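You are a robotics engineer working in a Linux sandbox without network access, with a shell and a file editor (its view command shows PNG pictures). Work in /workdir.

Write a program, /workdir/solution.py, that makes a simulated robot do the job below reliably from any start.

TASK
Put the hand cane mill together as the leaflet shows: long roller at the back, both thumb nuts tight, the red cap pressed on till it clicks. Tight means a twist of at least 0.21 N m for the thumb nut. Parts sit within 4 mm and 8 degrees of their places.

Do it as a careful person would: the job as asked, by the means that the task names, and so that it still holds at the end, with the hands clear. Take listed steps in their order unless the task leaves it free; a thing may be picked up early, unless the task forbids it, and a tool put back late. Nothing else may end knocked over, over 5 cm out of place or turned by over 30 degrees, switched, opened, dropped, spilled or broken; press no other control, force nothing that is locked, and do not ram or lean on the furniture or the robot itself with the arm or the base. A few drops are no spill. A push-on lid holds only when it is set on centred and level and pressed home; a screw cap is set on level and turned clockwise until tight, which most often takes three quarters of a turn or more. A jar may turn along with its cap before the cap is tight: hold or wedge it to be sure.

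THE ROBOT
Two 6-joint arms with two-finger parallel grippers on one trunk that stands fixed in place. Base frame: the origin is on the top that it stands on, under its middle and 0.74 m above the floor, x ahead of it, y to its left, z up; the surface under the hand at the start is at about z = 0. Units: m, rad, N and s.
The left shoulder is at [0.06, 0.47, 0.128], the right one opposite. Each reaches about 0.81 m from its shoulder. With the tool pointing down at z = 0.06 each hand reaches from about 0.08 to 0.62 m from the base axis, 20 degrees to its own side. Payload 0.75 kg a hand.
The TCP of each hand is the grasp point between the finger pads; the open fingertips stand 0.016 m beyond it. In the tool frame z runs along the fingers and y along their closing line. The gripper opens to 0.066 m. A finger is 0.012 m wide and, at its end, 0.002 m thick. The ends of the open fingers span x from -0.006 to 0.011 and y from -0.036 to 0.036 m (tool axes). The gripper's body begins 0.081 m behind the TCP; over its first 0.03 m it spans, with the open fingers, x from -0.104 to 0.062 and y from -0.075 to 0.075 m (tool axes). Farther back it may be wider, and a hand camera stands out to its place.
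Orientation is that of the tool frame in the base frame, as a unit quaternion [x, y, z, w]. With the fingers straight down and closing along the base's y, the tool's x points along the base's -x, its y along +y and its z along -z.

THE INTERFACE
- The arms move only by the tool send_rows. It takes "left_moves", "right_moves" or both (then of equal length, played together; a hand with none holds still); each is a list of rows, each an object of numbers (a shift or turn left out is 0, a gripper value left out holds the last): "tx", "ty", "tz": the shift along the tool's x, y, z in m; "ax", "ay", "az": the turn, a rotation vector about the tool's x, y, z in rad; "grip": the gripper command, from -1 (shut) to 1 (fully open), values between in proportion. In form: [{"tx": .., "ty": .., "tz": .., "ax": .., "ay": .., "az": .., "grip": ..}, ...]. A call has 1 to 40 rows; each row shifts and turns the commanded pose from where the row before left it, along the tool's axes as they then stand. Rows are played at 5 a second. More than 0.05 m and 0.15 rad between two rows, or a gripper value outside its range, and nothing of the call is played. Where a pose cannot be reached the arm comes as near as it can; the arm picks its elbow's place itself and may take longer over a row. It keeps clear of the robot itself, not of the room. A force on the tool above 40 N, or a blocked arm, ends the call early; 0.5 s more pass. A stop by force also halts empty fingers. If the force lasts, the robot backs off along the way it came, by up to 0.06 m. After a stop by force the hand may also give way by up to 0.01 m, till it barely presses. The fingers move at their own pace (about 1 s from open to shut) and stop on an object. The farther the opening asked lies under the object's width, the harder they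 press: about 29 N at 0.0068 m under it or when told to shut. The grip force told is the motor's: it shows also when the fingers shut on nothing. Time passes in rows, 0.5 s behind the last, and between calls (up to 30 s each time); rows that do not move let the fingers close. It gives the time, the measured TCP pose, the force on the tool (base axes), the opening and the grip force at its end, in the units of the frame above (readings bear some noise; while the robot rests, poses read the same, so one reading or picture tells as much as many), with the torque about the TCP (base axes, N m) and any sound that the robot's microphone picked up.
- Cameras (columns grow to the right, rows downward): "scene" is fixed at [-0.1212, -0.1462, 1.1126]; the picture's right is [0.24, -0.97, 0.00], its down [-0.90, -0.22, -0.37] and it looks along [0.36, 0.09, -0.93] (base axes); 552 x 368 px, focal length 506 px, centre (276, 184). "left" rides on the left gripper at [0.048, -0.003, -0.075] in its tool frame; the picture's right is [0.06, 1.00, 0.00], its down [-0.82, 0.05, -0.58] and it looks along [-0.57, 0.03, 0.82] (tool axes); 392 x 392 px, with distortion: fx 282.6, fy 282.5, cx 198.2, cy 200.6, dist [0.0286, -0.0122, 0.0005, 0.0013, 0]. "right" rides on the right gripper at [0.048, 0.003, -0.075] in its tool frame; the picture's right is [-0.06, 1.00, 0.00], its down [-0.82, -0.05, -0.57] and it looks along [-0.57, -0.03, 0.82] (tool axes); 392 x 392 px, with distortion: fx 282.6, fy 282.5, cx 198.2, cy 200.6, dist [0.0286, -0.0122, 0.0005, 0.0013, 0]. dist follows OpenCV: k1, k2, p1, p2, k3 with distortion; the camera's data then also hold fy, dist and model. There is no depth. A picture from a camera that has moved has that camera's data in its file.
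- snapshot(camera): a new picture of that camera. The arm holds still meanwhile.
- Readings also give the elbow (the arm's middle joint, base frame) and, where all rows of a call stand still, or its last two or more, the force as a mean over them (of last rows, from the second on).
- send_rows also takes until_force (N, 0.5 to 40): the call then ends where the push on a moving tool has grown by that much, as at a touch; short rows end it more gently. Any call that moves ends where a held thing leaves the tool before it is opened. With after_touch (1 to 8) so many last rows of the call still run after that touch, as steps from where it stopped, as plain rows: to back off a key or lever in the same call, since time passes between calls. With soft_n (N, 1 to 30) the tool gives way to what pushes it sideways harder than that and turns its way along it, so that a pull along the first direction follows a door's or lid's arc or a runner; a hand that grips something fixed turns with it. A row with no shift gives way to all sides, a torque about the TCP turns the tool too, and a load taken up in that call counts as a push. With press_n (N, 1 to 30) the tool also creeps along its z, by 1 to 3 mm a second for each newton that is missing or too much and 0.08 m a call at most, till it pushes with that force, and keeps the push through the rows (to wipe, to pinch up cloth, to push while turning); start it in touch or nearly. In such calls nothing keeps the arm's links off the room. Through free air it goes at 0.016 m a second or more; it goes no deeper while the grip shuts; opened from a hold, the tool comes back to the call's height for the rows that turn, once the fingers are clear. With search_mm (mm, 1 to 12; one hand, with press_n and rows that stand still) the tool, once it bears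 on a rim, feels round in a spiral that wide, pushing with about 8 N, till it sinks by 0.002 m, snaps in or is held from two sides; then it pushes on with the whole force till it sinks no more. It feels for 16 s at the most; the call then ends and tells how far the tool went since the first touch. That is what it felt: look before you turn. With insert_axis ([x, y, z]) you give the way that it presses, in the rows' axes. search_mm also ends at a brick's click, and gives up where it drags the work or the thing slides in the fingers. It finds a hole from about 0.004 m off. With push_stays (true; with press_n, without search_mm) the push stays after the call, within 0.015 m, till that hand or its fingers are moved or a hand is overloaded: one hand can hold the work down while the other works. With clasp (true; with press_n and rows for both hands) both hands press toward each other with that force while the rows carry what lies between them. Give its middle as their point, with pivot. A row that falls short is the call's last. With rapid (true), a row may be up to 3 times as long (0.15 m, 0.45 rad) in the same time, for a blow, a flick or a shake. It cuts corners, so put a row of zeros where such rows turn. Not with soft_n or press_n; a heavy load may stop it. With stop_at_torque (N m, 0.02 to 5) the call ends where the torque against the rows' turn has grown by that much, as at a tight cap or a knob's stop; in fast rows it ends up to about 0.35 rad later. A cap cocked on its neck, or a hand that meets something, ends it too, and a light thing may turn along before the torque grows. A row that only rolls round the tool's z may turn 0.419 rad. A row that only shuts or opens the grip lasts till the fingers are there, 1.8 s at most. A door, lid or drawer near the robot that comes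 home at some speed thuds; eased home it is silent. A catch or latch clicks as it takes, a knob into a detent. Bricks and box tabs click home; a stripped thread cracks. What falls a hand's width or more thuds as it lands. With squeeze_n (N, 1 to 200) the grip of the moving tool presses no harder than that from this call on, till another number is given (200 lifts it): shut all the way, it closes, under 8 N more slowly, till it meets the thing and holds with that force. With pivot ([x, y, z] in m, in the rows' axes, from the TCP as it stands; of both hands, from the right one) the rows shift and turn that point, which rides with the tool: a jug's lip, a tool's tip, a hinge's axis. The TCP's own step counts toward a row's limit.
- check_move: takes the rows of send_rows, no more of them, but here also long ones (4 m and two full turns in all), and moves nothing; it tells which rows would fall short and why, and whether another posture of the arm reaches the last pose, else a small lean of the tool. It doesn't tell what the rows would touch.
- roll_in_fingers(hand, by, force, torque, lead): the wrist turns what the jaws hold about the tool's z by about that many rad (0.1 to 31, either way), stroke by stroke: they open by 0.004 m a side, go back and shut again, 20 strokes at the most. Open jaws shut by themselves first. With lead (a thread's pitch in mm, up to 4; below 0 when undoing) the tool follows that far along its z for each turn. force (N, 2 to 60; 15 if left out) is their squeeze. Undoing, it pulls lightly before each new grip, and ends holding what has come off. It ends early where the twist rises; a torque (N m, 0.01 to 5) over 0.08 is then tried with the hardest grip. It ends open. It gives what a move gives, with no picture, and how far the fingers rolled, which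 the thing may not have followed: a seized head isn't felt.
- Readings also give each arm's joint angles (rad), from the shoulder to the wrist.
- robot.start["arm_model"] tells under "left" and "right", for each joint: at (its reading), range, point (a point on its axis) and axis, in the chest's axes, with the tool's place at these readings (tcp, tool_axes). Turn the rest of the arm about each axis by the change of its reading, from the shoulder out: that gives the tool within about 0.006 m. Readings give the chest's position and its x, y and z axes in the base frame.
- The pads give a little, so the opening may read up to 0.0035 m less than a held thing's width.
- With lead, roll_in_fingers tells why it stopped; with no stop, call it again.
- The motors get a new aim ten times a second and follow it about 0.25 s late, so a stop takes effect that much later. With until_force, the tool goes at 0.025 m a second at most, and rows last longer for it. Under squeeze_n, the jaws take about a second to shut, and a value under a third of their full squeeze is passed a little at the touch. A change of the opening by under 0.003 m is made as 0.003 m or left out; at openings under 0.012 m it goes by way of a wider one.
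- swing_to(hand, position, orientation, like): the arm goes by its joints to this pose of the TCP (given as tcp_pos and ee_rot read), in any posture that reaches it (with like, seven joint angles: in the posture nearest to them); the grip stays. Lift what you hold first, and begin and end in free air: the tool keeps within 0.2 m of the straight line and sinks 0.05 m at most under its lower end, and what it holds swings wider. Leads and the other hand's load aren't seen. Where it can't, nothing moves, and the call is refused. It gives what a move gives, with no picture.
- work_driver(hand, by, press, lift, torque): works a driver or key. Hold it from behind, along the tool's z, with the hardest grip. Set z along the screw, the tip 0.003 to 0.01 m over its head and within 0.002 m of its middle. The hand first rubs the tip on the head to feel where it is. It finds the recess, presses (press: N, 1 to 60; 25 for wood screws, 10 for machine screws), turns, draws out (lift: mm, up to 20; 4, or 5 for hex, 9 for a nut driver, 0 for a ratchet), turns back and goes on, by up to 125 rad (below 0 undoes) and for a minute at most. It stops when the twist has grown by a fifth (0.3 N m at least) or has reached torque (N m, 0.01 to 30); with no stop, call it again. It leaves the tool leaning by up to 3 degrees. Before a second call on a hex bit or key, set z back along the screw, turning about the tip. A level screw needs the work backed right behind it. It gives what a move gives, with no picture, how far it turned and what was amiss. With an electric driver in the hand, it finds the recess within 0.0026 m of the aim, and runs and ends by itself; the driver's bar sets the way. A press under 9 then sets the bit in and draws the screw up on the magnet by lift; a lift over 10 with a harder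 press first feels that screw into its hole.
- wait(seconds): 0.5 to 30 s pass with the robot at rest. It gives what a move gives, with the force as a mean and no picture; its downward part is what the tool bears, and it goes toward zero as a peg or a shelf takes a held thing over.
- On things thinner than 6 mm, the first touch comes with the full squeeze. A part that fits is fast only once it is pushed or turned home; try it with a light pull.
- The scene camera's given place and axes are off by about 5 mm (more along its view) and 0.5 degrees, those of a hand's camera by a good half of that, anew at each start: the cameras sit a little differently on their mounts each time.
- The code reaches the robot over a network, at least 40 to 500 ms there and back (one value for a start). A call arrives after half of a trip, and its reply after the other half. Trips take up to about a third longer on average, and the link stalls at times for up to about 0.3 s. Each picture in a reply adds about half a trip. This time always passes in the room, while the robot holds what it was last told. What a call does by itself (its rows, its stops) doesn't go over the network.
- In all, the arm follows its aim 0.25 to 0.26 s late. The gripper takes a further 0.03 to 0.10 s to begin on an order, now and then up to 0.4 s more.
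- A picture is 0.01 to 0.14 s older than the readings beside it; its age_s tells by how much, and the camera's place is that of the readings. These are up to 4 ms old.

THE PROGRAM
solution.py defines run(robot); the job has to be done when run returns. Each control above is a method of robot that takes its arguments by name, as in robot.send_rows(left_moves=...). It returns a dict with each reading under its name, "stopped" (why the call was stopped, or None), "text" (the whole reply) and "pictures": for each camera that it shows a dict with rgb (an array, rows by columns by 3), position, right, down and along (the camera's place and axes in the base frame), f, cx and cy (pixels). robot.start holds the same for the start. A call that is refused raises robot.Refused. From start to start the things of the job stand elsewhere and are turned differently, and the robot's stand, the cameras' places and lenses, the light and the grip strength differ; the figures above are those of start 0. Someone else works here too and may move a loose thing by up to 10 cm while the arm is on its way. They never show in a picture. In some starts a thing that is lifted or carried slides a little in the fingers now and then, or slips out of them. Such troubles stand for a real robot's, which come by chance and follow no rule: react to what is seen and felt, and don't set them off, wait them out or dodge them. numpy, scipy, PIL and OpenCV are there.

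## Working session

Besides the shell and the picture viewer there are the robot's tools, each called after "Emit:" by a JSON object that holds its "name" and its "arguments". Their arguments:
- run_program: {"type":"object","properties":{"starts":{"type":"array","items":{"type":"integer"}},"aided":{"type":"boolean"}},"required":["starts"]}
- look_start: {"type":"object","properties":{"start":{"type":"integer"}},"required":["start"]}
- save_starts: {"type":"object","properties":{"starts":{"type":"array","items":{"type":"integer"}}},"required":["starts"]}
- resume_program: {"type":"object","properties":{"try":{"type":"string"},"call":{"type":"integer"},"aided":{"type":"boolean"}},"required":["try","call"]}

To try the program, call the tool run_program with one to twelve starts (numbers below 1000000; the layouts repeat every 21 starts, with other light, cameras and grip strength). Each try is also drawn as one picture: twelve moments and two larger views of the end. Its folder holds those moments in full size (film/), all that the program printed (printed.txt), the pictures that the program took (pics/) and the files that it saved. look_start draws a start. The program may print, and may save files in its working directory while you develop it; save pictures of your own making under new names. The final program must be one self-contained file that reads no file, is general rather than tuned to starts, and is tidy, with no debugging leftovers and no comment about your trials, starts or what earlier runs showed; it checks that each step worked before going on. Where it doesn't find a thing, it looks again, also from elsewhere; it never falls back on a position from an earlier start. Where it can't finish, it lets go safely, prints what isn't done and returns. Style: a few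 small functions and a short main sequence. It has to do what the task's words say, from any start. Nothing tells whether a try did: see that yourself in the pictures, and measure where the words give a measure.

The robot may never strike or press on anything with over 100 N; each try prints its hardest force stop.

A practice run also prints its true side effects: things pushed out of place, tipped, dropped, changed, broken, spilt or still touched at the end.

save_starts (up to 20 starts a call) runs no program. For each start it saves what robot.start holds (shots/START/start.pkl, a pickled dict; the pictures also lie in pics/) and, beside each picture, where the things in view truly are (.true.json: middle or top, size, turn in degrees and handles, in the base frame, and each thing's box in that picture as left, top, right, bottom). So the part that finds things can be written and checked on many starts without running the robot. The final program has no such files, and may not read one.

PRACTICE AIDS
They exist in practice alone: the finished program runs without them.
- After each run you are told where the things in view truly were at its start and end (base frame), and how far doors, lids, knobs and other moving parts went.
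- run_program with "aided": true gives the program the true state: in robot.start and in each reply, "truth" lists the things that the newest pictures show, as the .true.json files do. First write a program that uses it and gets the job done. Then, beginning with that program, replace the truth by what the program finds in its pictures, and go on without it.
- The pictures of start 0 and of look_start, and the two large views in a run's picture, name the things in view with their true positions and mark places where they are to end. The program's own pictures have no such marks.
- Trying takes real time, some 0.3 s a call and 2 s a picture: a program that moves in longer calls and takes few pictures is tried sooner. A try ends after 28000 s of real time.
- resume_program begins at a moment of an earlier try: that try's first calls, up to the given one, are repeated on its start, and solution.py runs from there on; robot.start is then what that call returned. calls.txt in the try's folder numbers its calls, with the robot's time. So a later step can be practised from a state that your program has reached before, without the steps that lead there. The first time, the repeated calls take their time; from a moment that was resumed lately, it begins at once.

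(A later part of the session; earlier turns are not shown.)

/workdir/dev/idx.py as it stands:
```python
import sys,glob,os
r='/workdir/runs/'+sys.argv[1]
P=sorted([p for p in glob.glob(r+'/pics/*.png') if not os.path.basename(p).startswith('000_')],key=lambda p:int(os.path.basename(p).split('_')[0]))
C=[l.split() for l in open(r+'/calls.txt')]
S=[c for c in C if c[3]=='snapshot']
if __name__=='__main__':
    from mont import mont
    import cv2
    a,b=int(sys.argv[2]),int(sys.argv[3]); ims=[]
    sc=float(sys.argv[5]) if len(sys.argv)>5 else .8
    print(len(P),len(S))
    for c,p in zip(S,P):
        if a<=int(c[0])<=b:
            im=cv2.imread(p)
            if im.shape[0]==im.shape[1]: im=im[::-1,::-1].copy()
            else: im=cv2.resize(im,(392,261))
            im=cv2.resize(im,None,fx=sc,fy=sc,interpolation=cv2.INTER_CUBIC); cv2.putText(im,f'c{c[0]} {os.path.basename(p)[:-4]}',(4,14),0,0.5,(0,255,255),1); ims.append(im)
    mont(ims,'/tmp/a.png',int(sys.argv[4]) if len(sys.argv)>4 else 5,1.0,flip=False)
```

View /tmp/t135c.png

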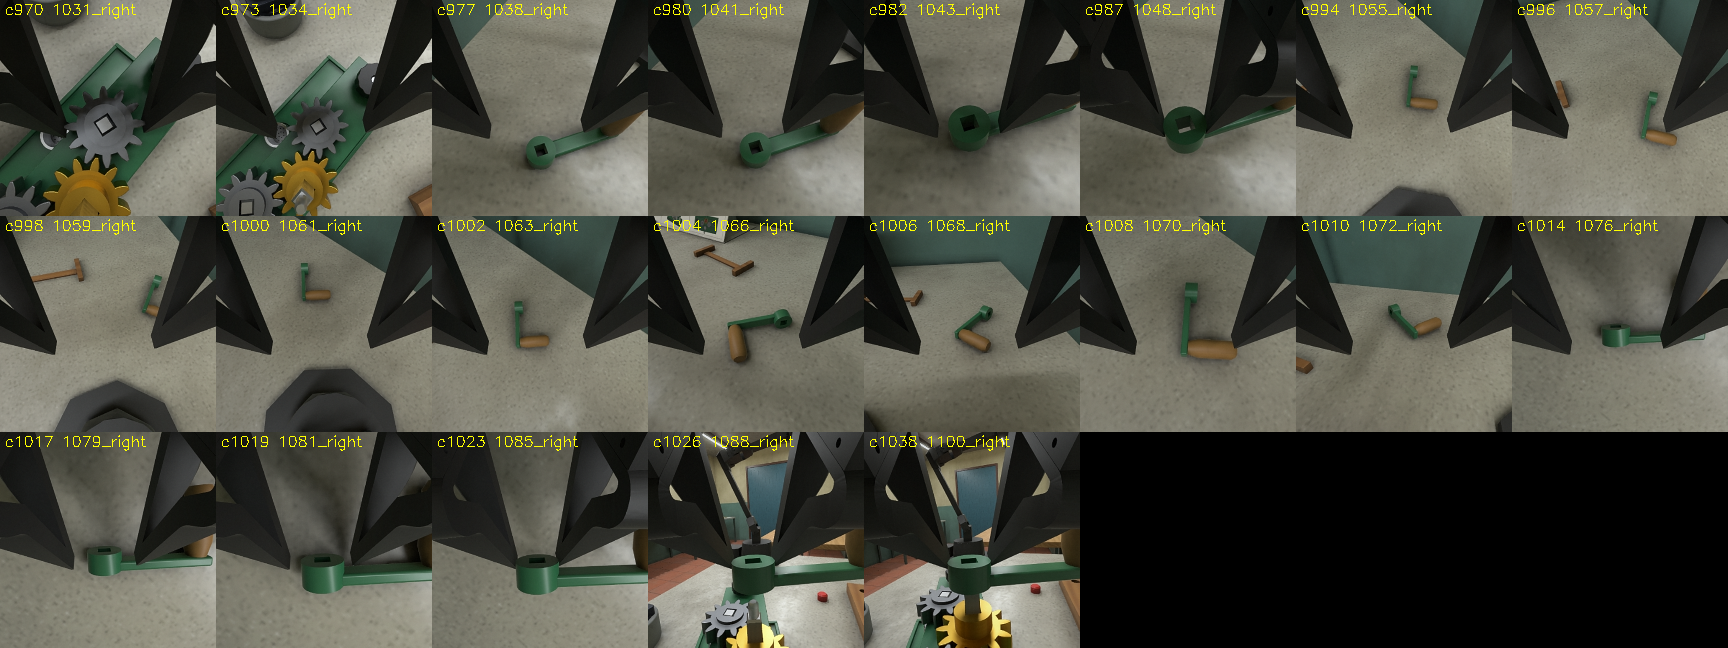

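View /tmp/t135s.png

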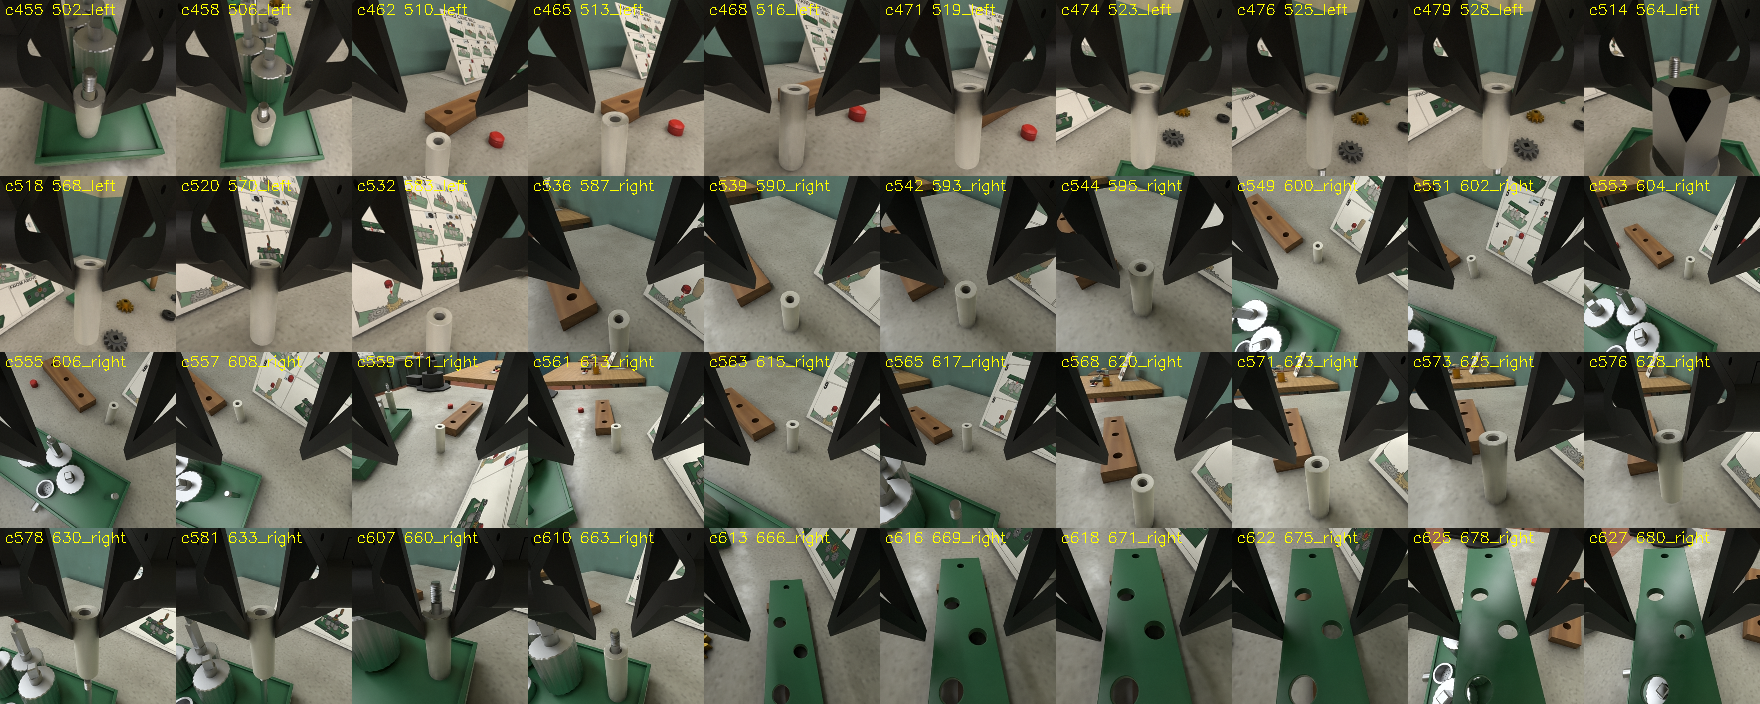

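View /tmp/t137.png

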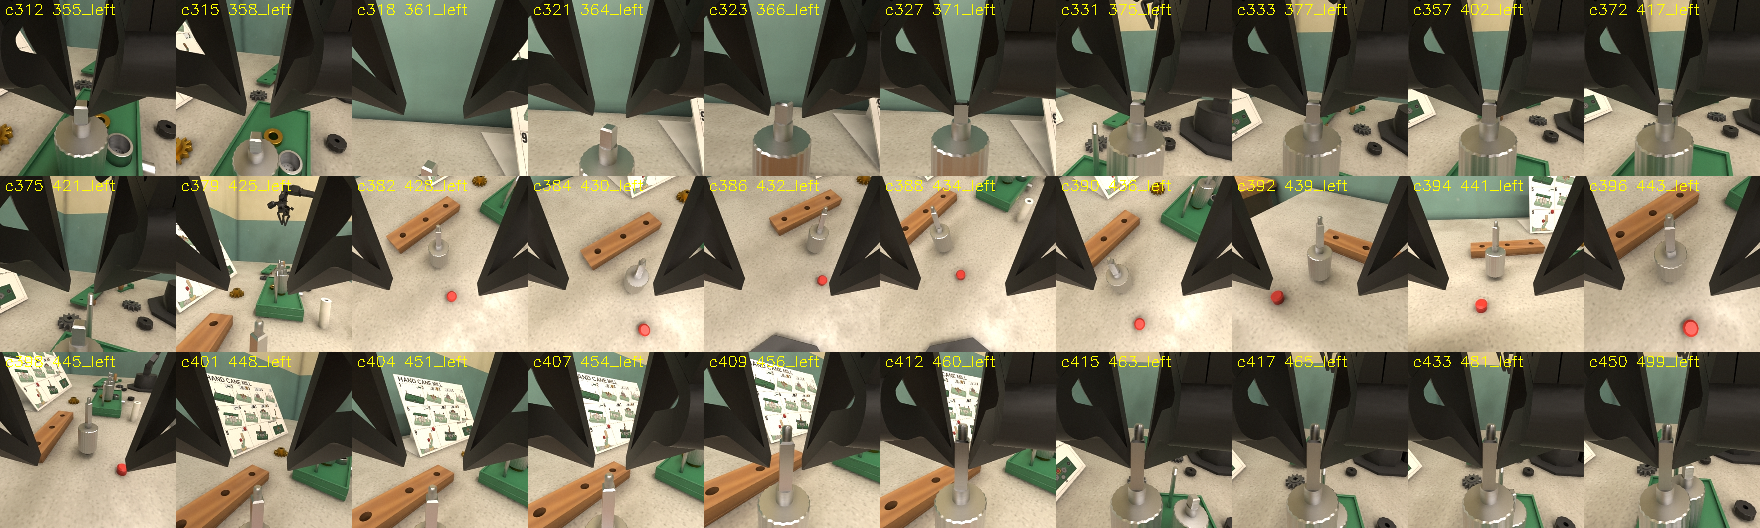

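```bash
cd /workdir/dev; python3 idx.py 058_start130 540 760 12 0.38; cp /tmp/a.png /tmp/t130s.png; python3 idx.py 058_start130 850 1010 12 0.38; cp /tmp/a.png /tmp/t130n.png; python3 idx.py 058_start128 70 300 12 0.38; cp /tmp/a.png /tmp/t128.png
```

```text
281 281
281 281
216 216
```

View /tmp/t130s.png

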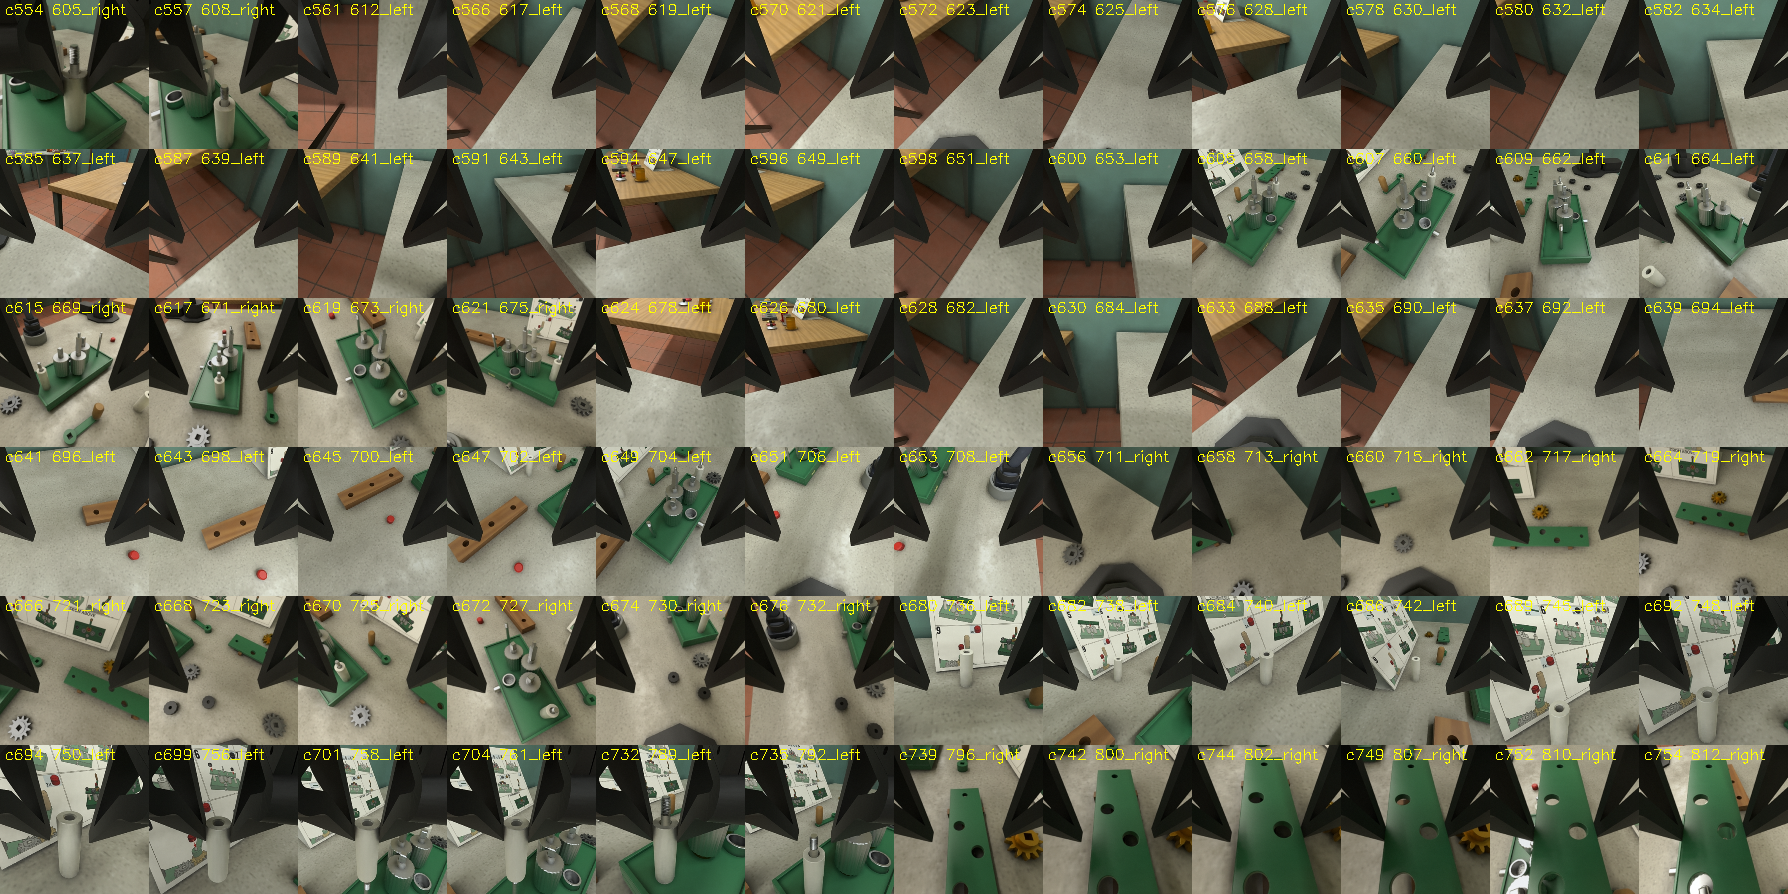

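View /tmp/t130n.png

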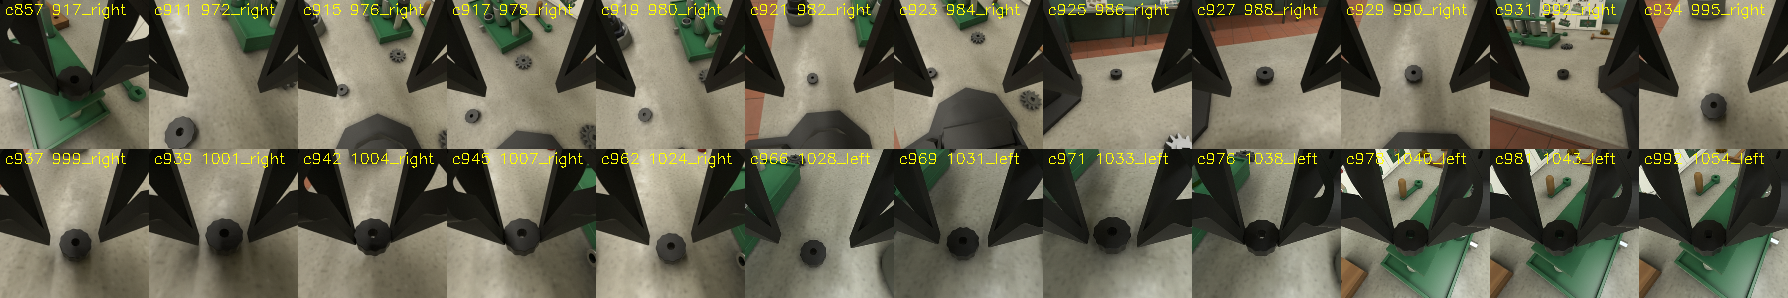

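View /tmp/t128.png

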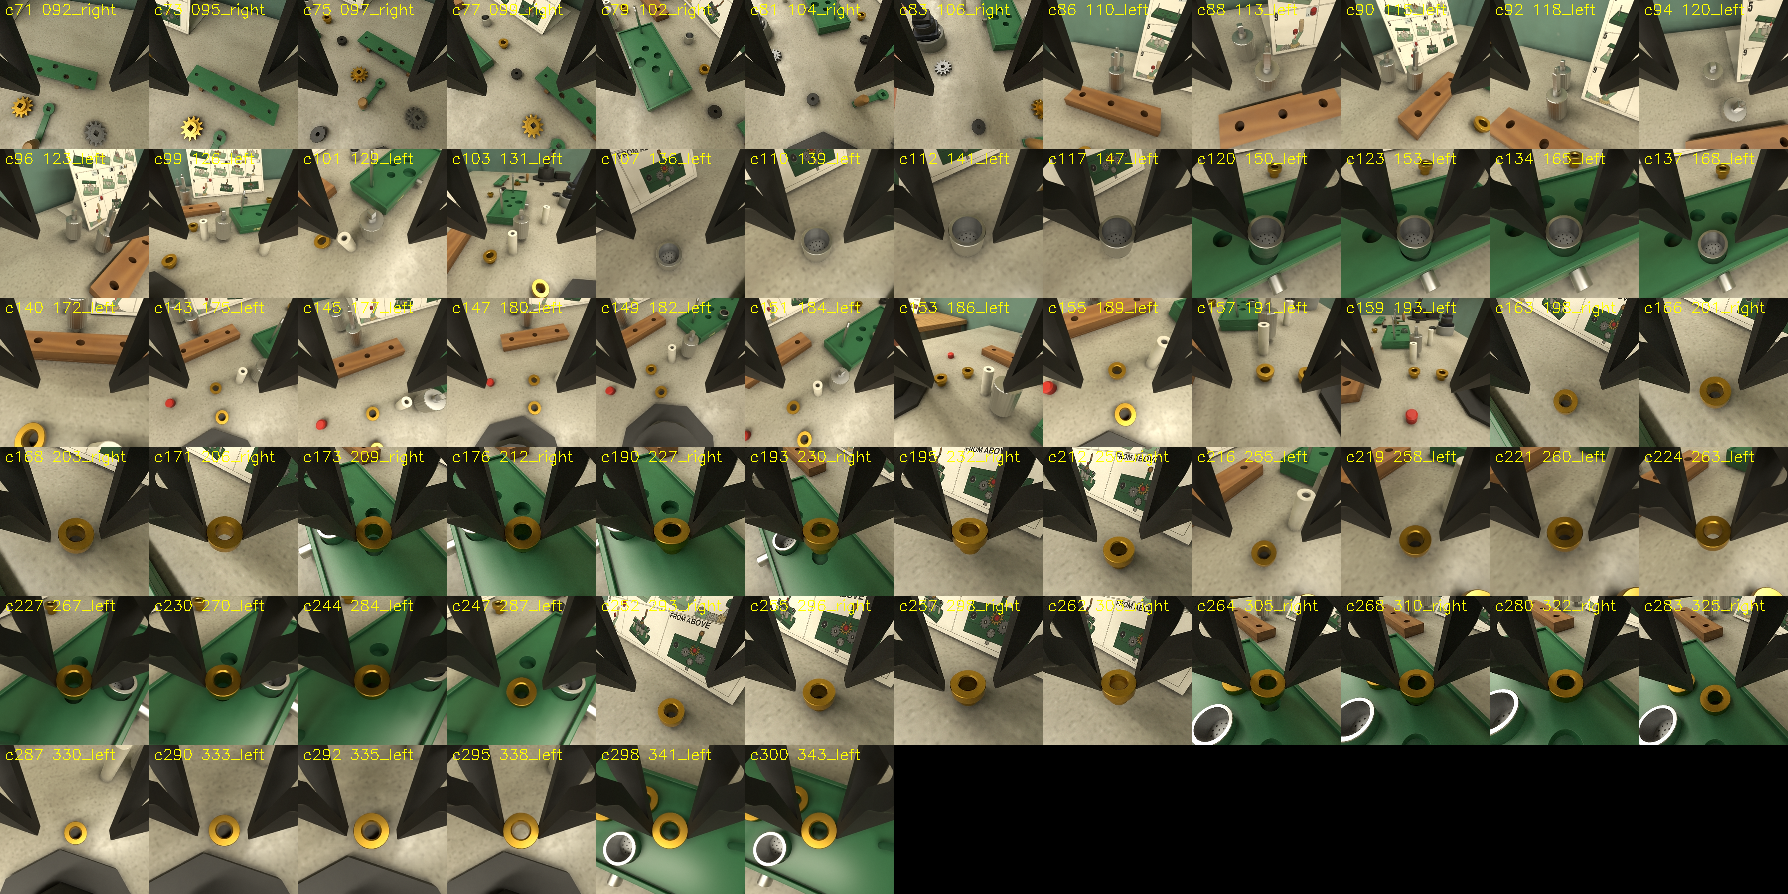

